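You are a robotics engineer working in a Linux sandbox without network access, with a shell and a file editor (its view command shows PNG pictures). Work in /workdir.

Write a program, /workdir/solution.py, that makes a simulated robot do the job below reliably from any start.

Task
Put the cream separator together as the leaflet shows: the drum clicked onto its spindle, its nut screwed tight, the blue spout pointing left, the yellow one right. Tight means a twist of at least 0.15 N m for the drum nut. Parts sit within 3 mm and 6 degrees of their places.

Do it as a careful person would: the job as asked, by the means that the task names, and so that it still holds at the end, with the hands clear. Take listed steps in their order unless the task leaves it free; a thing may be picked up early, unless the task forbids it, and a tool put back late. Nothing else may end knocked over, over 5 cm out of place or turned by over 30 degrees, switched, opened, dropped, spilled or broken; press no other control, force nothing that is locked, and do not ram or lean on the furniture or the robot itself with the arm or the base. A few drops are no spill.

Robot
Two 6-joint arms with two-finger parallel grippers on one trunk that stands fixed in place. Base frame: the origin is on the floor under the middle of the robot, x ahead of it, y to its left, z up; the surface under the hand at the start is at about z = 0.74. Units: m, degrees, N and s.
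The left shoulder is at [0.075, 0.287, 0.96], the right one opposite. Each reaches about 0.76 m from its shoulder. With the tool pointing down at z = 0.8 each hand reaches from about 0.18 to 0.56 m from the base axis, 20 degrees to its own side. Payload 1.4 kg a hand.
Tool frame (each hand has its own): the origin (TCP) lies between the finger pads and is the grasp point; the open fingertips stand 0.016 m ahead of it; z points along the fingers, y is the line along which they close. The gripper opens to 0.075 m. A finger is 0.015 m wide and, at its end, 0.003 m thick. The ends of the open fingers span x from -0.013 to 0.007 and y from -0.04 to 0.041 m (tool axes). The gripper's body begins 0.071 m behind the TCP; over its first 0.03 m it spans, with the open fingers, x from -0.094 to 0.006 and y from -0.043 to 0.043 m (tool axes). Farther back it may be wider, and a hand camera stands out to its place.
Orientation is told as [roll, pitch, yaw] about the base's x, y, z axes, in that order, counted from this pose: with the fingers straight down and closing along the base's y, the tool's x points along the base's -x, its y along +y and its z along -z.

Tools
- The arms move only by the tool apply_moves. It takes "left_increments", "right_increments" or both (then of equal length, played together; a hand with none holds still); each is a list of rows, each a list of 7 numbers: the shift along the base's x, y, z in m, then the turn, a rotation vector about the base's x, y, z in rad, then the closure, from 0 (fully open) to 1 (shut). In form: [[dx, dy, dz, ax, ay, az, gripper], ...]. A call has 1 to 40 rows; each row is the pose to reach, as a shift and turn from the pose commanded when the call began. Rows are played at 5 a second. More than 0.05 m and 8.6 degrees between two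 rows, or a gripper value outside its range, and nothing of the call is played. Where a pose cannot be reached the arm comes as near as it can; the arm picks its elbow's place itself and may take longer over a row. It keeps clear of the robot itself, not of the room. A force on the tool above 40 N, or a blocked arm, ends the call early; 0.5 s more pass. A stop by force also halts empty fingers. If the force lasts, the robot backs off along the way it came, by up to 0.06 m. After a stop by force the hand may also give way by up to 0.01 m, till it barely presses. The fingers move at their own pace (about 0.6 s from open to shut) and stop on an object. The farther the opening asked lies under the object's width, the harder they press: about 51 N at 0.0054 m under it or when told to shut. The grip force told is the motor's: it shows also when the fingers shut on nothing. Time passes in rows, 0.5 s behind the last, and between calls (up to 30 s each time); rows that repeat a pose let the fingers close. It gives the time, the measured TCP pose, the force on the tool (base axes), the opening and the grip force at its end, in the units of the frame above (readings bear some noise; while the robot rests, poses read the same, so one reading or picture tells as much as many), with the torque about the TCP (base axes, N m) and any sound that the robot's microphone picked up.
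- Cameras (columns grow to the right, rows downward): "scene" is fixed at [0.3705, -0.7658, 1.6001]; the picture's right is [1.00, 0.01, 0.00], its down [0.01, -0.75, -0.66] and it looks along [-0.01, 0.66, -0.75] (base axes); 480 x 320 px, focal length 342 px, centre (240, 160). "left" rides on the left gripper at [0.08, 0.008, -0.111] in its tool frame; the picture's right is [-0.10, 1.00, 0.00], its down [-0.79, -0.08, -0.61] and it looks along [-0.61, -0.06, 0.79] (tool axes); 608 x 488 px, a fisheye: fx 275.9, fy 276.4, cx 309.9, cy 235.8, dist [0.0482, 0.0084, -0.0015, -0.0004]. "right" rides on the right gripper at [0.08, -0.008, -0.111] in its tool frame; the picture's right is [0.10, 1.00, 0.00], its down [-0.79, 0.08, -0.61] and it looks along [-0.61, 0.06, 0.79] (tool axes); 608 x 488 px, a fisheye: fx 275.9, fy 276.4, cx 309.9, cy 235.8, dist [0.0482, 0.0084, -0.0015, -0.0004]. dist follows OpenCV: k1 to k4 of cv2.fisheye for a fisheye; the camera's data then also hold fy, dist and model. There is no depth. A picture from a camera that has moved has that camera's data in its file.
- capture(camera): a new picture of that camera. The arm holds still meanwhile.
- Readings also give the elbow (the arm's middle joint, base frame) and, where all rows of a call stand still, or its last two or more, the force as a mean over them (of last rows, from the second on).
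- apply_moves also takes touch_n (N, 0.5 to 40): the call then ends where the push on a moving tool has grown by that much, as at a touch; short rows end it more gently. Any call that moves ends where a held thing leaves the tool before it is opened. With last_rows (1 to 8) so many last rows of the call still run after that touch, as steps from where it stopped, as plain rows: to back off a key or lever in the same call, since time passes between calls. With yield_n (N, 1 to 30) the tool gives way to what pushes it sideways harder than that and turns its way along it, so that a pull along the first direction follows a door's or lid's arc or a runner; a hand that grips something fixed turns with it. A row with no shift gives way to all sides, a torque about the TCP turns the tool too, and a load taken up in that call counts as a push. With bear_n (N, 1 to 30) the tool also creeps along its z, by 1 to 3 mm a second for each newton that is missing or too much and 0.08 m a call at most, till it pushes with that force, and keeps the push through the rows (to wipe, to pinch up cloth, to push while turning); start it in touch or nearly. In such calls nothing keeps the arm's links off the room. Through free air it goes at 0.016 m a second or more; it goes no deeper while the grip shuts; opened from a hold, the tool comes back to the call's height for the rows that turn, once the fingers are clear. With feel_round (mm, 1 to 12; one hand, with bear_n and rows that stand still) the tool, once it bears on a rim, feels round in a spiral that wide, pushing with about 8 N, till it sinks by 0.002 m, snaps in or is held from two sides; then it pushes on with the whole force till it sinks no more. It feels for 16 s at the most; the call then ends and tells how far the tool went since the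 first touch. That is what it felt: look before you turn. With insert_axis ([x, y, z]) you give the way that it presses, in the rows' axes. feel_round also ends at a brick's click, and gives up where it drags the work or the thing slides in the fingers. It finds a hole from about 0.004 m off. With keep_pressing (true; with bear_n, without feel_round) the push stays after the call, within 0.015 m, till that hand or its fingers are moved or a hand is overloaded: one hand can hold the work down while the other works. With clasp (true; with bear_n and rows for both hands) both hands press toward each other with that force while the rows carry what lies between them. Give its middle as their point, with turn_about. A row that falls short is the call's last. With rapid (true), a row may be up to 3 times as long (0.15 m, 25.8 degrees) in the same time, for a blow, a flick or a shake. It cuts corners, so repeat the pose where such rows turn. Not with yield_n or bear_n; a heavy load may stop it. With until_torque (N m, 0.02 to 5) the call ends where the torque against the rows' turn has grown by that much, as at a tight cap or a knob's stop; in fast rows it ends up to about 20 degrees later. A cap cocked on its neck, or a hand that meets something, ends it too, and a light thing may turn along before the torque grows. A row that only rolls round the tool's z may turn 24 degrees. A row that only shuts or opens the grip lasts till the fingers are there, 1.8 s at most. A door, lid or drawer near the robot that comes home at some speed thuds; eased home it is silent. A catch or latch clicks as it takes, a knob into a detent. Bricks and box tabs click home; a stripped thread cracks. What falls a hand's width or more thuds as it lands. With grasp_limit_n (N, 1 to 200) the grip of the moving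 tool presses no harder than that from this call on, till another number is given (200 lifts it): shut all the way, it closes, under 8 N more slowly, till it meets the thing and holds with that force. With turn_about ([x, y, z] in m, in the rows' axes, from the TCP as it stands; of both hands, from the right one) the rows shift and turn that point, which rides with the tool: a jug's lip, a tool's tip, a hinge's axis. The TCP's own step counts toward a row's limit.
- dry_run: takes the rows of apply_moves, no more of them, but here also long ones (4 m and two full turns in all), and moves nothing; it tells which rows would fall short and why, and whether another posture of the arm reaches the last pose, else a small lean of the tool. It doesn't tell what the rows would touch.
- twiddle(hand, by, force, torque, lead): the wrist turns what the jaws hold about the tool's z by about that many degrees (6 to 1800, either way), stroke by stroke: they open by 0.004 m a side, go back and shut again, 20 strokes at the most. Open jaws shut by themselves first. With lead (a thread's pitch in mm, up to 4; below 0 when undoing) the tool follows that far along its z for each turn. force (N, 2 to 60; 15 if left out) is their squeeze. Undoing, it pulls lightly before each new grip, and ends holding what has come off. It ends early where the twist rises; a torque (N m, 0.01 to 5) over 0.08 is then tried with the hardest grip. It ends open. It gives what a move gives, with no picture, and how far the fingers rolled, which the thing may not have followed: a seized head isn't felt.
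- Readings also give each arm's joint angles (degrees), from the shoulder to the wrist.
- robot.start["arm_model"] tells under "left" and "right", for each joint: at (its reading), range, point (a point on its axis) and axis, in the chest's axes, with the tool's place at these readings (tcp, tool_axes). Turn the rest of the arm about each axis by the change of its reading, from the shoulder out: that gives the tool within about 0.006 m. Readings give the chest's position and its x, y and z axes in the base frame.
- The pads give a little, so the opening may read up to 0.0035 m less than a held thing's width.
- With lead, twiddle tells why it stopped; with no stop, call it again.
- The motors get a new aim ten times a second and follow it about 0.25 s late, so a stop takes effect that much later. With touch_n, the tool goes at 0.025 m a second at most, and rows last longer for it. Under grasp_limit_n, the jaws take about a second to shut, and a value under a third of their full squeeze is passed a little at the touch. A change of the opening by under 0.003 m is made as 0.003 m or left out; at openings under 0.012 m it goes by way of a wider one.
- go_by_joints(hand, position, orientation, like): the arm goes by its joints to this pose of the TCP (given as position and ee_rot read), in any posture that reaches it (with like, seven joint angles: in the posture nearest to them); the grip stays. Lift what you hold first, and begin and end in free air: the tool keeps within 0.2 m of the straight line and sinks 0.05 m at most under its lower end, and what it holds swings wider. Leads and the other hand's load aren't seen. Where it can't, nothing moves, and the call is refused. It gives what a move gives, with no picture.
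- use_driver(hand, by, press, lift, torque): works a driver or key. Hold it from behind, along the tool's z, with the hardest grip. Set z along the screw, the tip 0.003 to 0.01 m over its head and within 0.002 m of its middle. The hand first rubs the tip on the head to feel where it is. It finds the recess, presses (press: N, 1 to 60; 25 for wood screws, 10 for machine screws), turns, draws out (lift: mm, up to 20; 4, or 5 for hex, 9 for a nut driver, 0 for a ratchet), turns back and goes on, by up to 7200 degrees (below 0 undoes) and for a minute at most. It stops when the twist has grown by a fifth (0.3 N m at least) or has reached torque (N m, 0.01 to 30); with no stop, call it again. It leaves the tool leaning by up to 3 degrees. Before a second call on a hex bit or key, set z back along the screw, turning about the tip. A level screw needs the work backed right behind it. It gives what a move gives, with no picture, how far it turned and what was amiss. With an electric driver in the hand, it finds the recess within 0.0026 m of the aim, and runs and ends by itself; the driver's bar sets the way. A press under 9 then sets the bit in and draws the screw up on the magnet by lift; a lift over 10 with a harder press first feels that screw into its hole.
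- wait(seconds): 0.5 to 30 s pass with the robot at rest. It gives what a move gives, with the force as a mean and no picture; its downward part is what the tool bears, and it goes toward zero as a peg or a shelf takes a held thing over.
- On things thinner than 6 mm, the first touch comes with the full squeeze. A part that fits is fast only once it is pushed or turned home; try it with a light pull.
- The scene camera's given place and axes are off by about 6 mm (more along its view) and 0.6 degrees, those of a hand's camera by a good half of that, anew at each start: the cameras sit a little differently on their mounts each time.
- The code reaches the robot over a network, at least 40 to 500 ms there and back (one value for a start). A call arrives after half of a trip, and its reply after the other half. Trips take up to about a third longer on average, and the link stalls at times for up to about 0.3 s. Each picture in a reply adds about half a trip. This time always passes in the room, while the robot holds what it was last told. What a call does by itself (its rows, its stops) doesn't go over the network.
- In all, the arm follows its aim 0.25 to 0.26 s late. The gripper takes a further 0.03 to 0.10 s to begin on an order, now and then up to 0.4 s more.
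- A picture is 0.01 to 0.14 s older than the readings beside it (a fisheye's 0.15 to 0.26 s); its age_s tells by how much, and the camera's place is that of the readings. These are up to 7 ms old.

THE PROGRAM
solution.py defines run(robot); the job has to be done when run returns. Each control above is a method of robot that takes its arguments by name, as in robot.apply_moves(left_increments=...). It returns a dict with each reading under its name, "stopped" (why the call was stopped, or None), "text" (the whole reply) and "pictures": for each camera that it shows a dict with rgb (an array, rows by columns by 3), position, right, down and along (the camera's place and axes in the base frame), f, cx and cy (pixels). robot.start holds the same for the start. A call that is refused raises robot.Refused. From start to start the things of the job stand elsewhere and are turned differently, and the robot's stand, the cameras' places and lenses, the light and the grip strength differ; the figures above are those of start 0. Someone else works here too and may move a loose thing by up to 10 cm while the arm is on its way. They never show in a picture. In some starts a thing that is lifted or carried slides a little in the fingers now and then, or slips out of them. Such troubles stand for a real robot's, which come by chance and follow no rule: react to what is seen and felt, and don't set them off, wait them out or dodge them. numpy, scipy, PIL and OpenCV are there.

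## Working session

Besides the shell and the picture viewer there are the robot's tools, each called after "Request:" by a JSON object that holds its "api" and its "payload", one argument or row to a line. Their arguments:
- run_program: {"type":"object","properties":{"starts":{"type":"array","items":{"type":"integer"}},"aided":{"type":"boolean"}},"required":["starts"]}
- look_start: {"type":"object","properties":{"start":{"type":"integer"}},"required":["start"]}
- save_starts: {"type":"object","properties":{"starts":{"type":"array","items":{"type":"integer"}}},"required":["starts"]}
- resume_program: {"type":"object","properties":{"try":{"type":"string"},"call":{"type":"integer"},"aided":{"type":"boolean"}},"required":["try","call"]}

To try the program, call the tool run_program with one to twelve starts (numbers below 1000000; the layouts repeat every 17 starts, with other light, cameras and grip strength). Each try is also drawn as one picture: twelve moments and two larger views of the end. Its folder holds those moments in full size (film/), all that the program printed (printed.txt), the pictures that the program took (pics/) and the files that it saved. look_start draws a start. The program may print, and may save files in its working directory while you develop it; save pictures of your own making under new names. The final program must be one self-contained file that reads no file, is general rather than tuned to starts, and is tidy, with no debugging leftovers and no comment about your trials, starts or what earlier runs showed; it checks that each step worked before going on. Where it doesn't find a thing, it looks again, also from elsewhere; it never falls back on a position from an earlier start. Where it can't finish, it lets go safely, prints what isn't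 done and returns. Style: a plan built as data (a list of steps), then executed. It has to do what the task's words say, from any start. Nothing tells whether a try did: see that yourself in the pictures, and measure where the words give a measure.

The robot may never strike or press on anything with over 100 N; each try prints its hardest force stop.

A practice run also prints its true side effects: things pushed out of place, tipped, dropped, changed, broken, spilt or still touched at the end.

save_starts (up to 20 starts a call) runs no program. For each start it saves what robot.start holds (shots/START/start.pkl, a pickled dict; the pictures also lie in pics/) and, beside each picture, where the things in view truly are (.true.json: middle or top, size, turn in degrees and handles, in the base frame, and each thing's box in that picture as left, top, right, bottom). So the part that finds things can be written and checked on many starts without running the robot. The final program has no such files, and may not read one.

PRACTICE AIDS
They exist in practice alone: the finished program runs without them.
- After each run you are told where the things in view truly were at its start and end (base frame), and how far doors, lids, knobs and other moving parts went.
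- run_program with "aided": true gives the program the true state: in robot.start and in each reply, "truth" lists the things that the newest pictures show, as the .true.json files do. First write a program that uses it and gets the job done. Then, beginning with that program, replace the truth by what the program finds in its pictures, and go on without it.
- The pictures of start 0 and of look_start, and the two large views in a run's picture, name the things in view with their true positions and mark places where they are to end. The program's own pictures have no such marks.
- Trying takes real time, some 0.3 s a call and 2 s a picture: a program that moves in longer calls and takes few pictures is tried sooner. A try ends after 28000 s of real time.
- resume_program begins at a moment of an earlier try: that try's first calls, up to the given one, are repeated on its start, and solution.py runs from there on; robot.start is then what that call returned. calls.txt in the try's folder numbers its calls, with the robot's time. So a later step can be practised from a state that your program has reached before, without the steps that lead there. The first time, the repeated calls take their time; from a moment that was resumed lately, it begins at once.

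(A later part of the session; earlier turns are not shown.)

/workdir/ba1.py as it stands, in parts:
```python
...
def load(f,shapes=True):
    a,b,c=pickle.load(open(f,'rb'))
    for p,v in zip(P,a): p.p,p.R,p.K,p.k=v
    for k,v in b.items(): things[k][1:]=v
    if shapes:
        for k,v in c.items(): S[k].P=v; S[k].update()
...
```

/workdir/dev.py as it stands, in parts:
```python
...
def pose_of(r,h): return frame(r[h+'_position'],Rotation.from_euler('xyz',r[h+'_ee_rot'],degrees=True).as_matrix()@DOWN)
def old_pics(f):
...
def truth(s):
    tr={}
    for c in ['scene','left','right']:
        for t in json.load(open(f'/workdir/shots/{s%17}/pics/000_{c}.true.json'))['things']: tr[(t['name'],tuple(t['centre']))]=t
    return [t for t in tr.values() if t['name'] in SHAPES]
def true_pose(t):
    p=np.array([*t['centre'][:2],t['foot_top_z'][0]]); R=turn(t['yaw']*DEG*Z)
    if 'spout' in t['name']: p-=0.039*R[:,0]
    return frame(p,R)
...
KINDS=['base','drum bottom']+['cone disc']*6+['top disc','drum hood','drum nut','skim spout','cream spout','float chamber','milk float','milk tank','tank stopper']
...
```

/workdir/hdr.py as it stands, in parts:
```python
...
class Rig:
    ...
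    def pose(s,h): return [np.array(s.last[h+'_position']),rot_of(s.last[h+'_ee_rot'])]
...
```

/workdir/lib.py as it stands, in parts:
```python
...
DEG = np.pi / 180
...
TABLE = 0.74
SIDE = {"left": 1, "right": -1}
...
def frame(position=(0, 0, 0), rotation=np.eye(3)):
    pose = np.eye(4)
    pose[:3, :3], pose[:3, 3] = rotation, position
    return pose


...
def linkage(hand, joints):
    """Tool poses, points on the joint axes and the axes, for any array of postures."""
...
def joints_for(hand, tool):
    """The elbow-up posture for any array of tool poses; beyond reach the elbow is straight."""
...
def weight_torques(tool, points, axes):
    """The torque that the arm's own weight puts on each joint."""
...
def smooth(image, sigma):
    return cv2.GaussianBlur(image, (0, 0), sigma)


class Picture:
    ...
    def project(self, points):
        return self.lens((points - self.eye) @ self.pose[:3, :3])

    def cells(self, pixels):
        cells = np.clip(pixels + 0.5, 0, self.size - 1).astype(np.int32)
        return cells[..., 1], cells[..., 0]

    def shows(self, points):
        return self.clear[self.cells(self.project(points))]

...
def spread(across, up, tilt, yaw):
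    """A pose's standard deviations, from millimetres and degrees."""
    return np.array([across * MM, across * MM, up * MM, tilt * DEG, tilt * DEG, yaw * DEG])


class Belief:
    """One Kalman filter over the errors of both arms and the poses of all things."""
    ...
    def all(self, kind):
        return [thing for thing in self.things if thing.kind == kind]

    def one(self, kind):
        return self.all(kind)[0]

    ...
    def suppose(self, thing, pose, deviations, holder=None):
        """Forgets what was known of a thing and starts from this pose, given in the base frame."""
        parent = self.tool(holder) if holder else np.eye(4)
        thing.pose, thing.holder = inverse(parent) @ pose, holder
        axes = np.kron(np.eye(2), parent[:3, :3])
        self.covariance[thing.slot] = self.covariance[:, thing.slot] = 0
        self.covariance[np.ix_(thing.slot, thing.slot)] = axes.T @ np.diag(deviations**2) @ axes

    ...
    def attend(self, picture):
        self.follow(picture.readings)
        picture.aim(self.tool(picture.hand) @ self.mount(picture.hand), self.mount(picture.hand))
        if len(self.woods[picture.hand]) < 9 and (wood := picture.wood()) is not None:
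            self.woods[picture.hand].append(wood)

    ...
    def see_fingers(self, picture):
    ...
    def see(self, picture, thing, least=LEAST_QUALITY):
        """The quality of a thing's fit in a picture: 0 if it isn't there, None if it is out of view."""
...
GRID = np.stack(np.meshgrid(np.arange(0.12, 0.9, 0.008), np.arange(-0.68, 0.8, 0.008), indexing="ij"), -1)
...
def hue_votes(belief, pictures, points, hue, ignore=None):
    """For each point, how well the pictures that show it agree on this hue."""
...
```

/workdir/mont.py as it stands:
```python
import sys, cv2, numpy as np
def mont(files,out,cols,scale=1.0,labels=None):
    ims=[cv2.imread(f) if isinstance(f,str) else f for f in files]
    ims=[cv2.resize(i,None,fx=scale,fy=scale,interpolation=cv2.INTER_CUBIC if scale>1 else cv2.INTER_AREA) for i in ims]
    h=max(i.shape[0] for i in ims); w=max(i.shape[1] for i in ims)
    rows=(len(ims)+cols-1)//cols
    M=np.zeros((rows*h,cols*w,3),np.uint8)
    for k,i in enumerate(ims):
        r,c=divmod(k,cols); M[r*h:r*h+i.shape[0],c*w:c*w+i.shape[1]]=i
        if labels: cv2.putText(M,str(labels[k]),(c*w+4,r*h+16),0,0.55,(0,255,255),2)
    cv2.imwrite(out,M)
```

View /workdir/v/a.png

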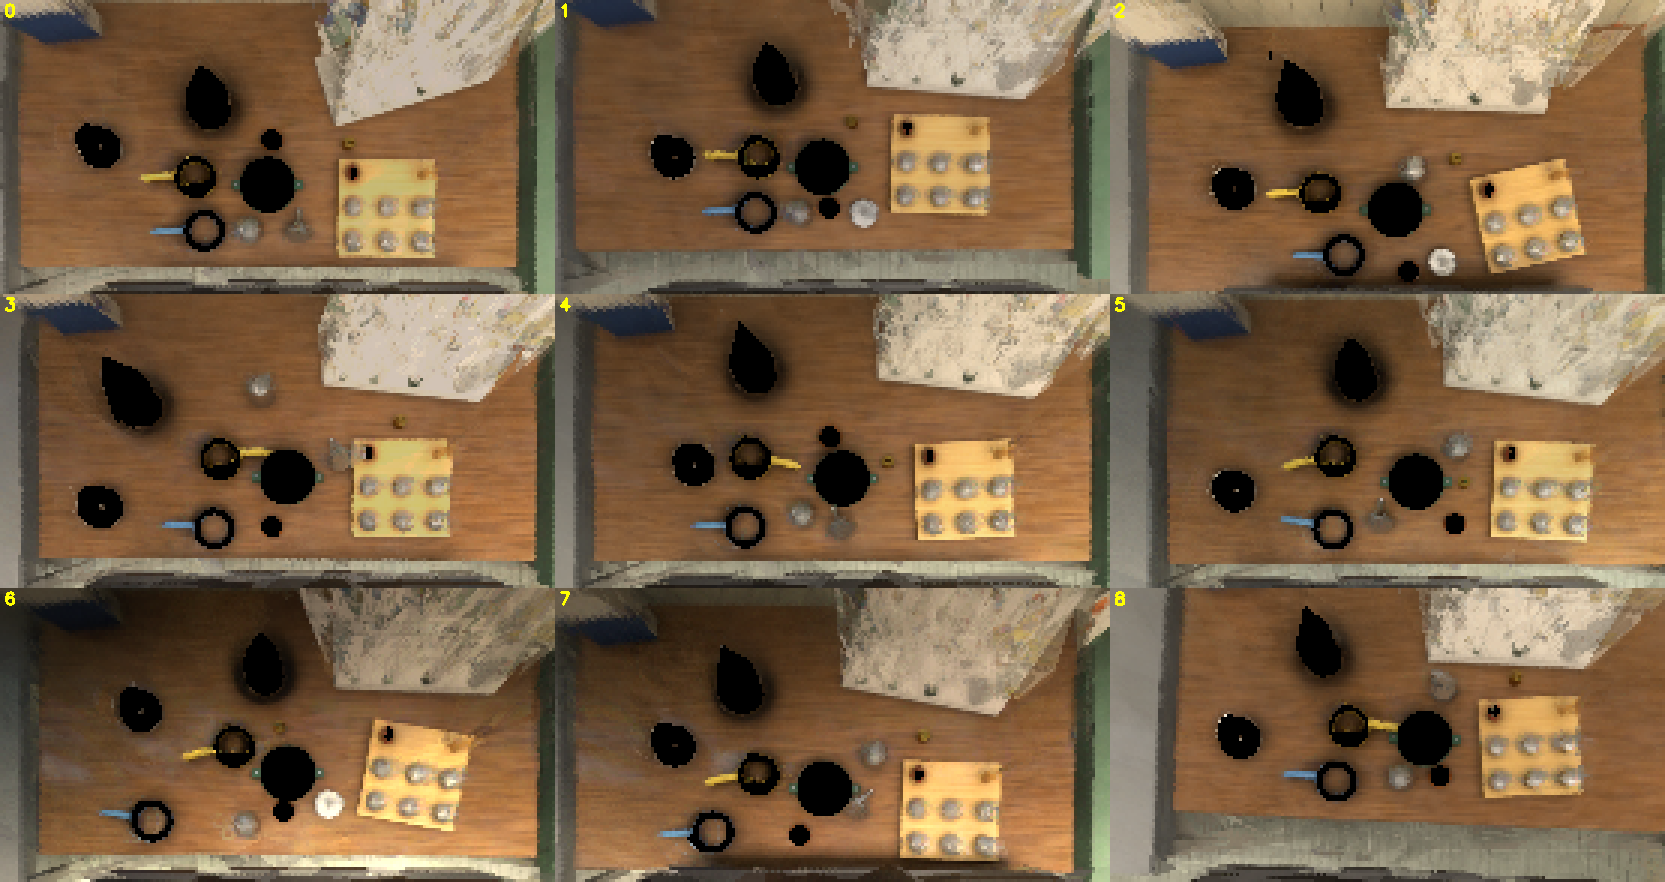

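```bash
cd /workdir; cat > t11.py <<'E'
from dev import *
def sweep(B,P,things):
    Q=[]
    for p in P:
        B.attend(p); B.see_fingers(p); Q.append([B.see(p,t) for t in things])
    return np.array(Q,float)
for s in range(9):
    B,P=pickle.load(open(f'sv{s}.pkl','rb')); T=truth(s)
    print(s,[ (t['name'][:5],np.round((B.one(t['name']).pose[:2,3]-true_pose(t)[:2,3])*1000).astype(int).tolist()) for t in T if B.one(t['name']).pose is not None])
for rep in range(3):
  for s in (8,):
    P=old_pics(f'runs/009_start{s}/log.pkl'); B=Belief(KINDS); T=truth(s)
    for p in P: B.attend(p)
    level=np.dstack([GRID,np.full(GRID.shape[:2],TABLE+0.06)]).reshape(-1,3)
    v=smooth(hue_votes(B,P,level,'green').reshape(GRID.shape[:2])*(np.abs(GRID[...,1])<0.4),4); b=B.one('base')
    b.shapes=b.shapes[:1]
    B.suppose(b,frame([*level[v.argmax()][:2],TABLE]),spread(20,0.1,0.05,0.01)); print(b.pose[:3,3])
    Q=sweep(B,P,[b]); print(Q.T,b.pose[:3,3]*1000,B.errors['left'][:6]/DEG,B.errors['right'][:6]/DEG)
E
time python3 t11.py
```

```text
0 [('top d', [1, 1]), ('skim ', [2, 2]), ('cream', [2, 2]), ('float', [2, 3]), ('milk ', [2, 2]), ('milk ', [2, 2])]
1 [('top d', [-1, 2]), ('skim ', [-2, 2]), ('cream', [-2, 2]), ('float', [-3, 3]), ('milk ', [-1, 2]), ('milk ', [-1, 3])]
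2 [('top d', [-13, 3]), ('skim ', [-15, 4]), ('cream', [-14, 4]), ('float', [-15, 4]), ('milk ', [-15, 3]), ('milk ', [-15, 5])]
3 [('top d', [6, -1]), ('skim ', [8, 2]), ('cream', [8, 0]), ('float', [9, 2]), ('milk ', [7, 1]), ('milk ', [9, -1])]
4 [('top d', [3, 0]), ('skim ', [2, 2]), ('cream', [3, 2]), ('float', [3, 2]), ('milk ', [3, 1]), ('milk ', [3, 2])]
5 [('top d', [-6, -2]), ('skim ', [-6, 0]), ('cream', [-6, -1]), ('float', [-5, 0]), ('milk ', [-7, -1]), ('milk ', [-6, -1])]
6 [('top d', [0, -2]), ('skim ', [2, 0]), ('cream', [2, -1]), ('float', [4, -1]), ('milk ', [1, -1]), ('milk ', [2, -3])]
7 [('top d', [8, -3]), ('skim ', [11, 0]), ('cream', [11, -1]), ('float', [12, -2]), ('milk ', [10, -1]), ('milk ', [12, -3])]
8 [('top d', [-13, -26]), ('skim ', [3, -17]), ('cream', [1, -24]), ('float', [12, -22]), ('milk ', [-8, -19]), ('milk ', [4, -31])]
[ 0.5  -0.02  0.74]
[[0.68 0.7  0.78 0.71 0.76 0.73 0.58 0.52 0.74 0.74 0.83 0.7  0.75 0.81 0.78 0.81]] [507.52 -21.46 740.  ] [-0.51  0.33  0.01 -0.42 -1.43  1.04] [-0.27  0.85 -0.13 -0.34 -0.39 -1.44]
[ 0.5  -0.02  0.74]
[[0.67 0.7  0.78 0.72 0.76 0.73 0.62 0.53 0.73 0.74 0.82 0.7  0.76 0.81 0.78 0.81]] [507.6  -21.33 740.  ] [-0.53  0.31  0.   -0.4  -1.44  1.04] [-0.27  0.9  -0.14 -0.35 -0.38 -1.44]
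[ 0.5  -0.02  0.74]
[[0.67 0.7  0.78 0.71 0.76 0.73 0.6  0.52 0.74 0.74 0.82 0.7  0.75 0.81 0.78 0.81]] [507.47 -21.46 740.  ] [-0.51  0.33  0.01 -0.41 -1.43  1.04] [-0.27  0.79 -0.1  -0.35 -0.38 -1.44]
real	0m3.504s
user	0m5.500s
sys	0m0.274s
```

```bash
cd /workdir; cat > t12.py <<'E'
from dev import *
import warnings; warnings.simplefilter('ignore')
ims=[]
for s in range(9):
    C=pickle.load(open(f'map{s}.pkl','rb')); L=np.log(C); rg=L[...,0]-L[...,1]; bg=L[...,2]-L[...,1]
    v=np.nan_to_num(bg*0.5-rg)
    im=cv2.applyColorMap((v/0.6*255).clip(0,255).astype(np.uint8),cv2.COLORMAP_JET)[::-1,::-1]
    ims.append(cv2.resize(im,None,fx=2,fy=2,interpolation=cv2.INTER_NEAREST))
    B,P=pickle.load(open(f'sv{s}.pkl','rb')); T=truth(s)
    td=[t for t in T if t['name']=='top disc'][0]; off=B.one('top disc').pose[:2,3]-td['centre'][:2]
    st=[t for t in T if t['name']=='tank stopper'][0]; out=[]
    for p in P:
        x=np.array([[*(st['centre'][:2]+off),z] for z in (0.81,0.83,0.863)])
        if p.shows(x).all():
            c=np.log((p.rgb[p.cells(p.project(x))]+6.)/np.median(B.woods[p.hand],0)); out+=list(c)
    out=np.array(out); print(s,np.median(B.woods['right'],0),len(out),np.percentile(out[:,1],[20,50,70]),np.median(out[:,0]-out[:,1]).round(2),np.median(out[:,2]-out[:,1]).round(2))
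mont(ims,'v/a.png',3,labels=range(9))
E
python3 t12.py
```

```text
0 [142. 100.  62.] 18 [-0.93 -0.67 -0.57] -0.11 0.15
1 [131.   95.5  59. ] 27 [-0.95 -0.9  -0.83] -0.15 0.2
2 [110.  79.  50.] 15 [-0.87 -0.68 -0.62] -0.16 0.14
3 [161. 120.  79.] 24 [-0.87 -0.73 -0.61] -0.12 0.16
4 [135.  95.  64.] 6 [-0.82 -0.63 -0.44] -0.12 0.09
5 [132.  92.  54.] 6 [-0.92 -0.59 -0.43] -0.1 0.06
6 [116.  87.  59.] 12 [-0.88 -0.8  -0.76] -0.12 0.05
7 [116.  86.  56.] 12 [-0.92 -0.8  -0.63] -0.09 0.06
8 [117.  81.  50.] 21 [-0.9  -0.66 -0.02] -0.07 0.11
```

View /workdir/v/a.png

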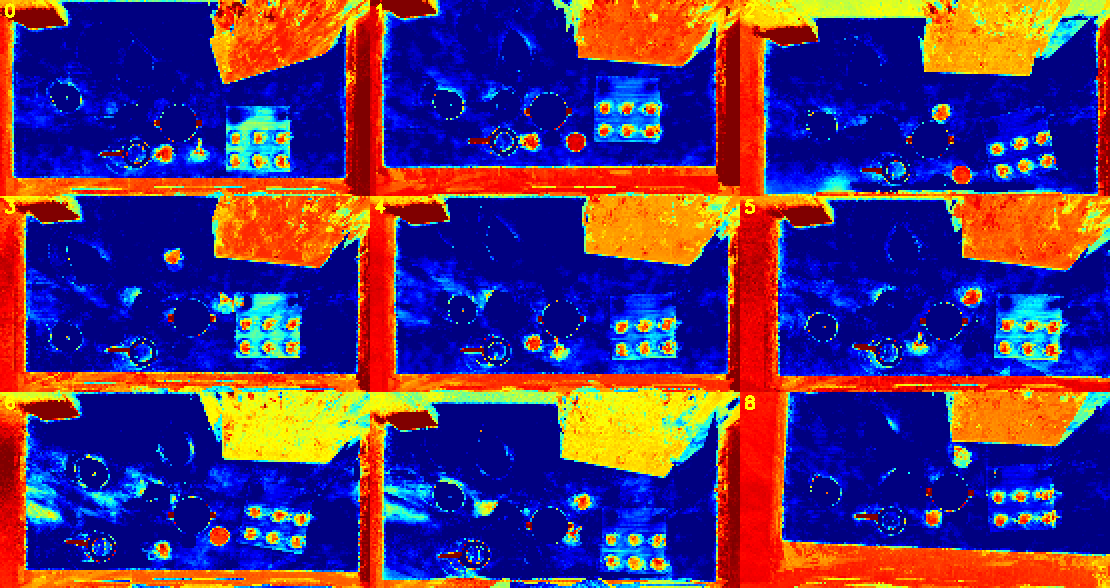

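```bash
cd /workdir; cat > t13.py <<'E'
from dev import *
for s in range(0,9,2):
    L=pickle.load(open(f'runs/009_start{s}/log.pkl','rb'))
    for h in SIDE:
        F=[];Tt=[];D=[];prev=None
        for e in L:
            if e['h']!=h or e['kind']!='move': continue
            c=joints_for(h,frame(*e['cmd'])); q=joints_for(h,pose_of(e['r'],h))
            if prev is not None:
                F.append(np.stack([np.ones(6),weight_torques(*linkage(h,q)),np.sign(q-prev)],1)); Tt.append((c-q)/DEG); D.append(abs(q-prev)>2*DEG)
            prev=q
        F,Tt,D=map(np.array,(F,Tt,D)); out=[]
        for j in range(6):
            A=F[D[:,j],j]; y=Tt[D[:,j],j]; x=np.linalg.solve(A.T@A+np.diag([.02,.05,.001]),A.T@y); out.append(f'{x[0]:5.2f} {x[1]:5.2f} {x[2]:4.2f} r{np.std(A@x-y):.2f}')
        print(s,h[0],' | '.join(out))
print(F[3,:,1]); print(L[3]['r']['text'])
E
python3 t13.py; grep -rh -i -A3 "dry" runs/00[3-8]*/printed.txt | head -20
```

```text
0 l  0.11  0.00 0.17 r0.20 |  0.07  0.01 1.19 r0.37 |  0.57 -0.21 1.17 r0.17 |  0.02 -0.46 0.55 r0.19 | -0.04 -0.07 0.59 r0.05 |  0.03  0.00 0.46 r0.10
0 r -0.11  0.00 0.04 r0.20 |  0.12 -0.02 0.84 r0.31 |  0.17 -0.06 0.67 r0.36 | -0.16 -0.16 0.78 r0.26 | -0.08 -0.26 0.52 r0.19 | -0.10 -0.00 0.50 r0.11
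2 l -0.03  0.00 0.16 r0.21 |  0.31 -0.04 1.18 r0.35 | -0.01 -0.07 1.07 r0.19 |  0.04 -1.27 0.46 r0.16 | -0.12  0.01 0.64 r0.12 | -0.02  0.00 0.70 r0.18
2 r  0.03  0.00 0.14 r0.22 |  0.04  0.00 1.03 r0.28 |  0.77 -0.23 0.86 r0.32 | -0.05  0.34 0.67 r0.05 | -0.19 -0.08 0.57 r0.08 | -0.10 -0.00 0.59 r0.10
4 l  0.12  0.00 0.10 r0.13 |  0.48 -0.08 0.90 r0.27 | -0.24  0.05 0.81 r0.51 |  0.07 -1.02 0.55 r0.21 | -0.02 -0.15 0.75 r0.10 |  0.04 -0.00 0.73 r0.12
4 r  0.08  0.00 0.11 r0.18 |  0.32 -0.05 0.94 r0.27 | -0.15 -0.06 0.77 r0.34 |  0.23 -1.34 0.67 r0.14 |  0.07 -0.02 0.43 r0.08 | -0.01  0.00 0.54 r0.19
6 l  0.08  0.00 0.05 r0.27 |  0.62 -0.09 0.89 r0.18 |  0.15 -0.05 0.61 r0.11 | -0.01 -0.06 0.64 r0.17 | -0.14 -0.09 0.59 r0.06 | -0.02 -0.00 0.55 r0.22
6 r  0.04  0.00 0.17 r0.11 |  0.38 -0.06 0.87 r0.24 | -0.15  0.05 0.66 r0.25 | -0.05 -0.35 0.70 r0.18 | -0.10 -0.22 0.48 r0.16 | -0.09 -0.00 0.66 r0.14
8 l -0.03  0.00 0.36 r0.15 |  0.39 -0.07 1.08 r0.25 |  0.50 -0.17 0.87 r0.17 |  0.12  0.42 0.67 r0.06 | -0.14 -0.02 0.54 r0.07 | -0.11  0.00 0.72 r0.18
8 r  0.02  0.00 0.18 r0.18 |  0.31 -0.04 0.94 r0.29 | -0.00 -0.06 0.82 r0.39 | -0.01 -0.96 0.51 r0.31 | -0.05  0.04 0.67 r0.15 | -0.05  0.00 0.61 r0.17
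[ 0.    7.83  4.72  0.16 -0.03 -0.  ]
t: 9.1
left_position: [0.3541, 0.2059, 1.0]
left_ee_rot: [-0.2, -9.0, -68.7]
left_contact_force: [-4.4, 2.3, -2.8]
left_mean force: [-4.2, 1.93, -2.54]
left_ft_torque: [0.05, 0.05, 0.05]
left_width: 0.0752
left_grip_force: 0.1
left_joint angles: [20.1, 9.1, 0.0, 89.2, 75.9, 83.1, -48.3]
left_elbow: [0.118, 0.279, 1.2207]
right_position: [0.2176, -0.521, 1.0296]
right_ee_rot: [-0.5, -14.2, -55.3]
right_contact_force: [2.1, -2.1, 2.9]
right_mean force: [2.42, -2.31, 2.41]
right_ft_torque: [0.0, 0.04, -0.07]
right_width: 0.0752
right_grip_force: 0.0
right_joint angles: [-54.2, -2.7, 0.0, 95.1, 73.4, 90.8, 1.1]
right_elbow: [0.064, -0.3059, 1.224]
left joints allow a turn about the tool's z of: [70.0, -180.0]
chest position: [-0.0, -0.0001, 0.9599]
chest axes: [[1.0, 0.0, 0.0], [0.0, 1.0, 0.0], [0.0, 0.0, 1.0]]
```

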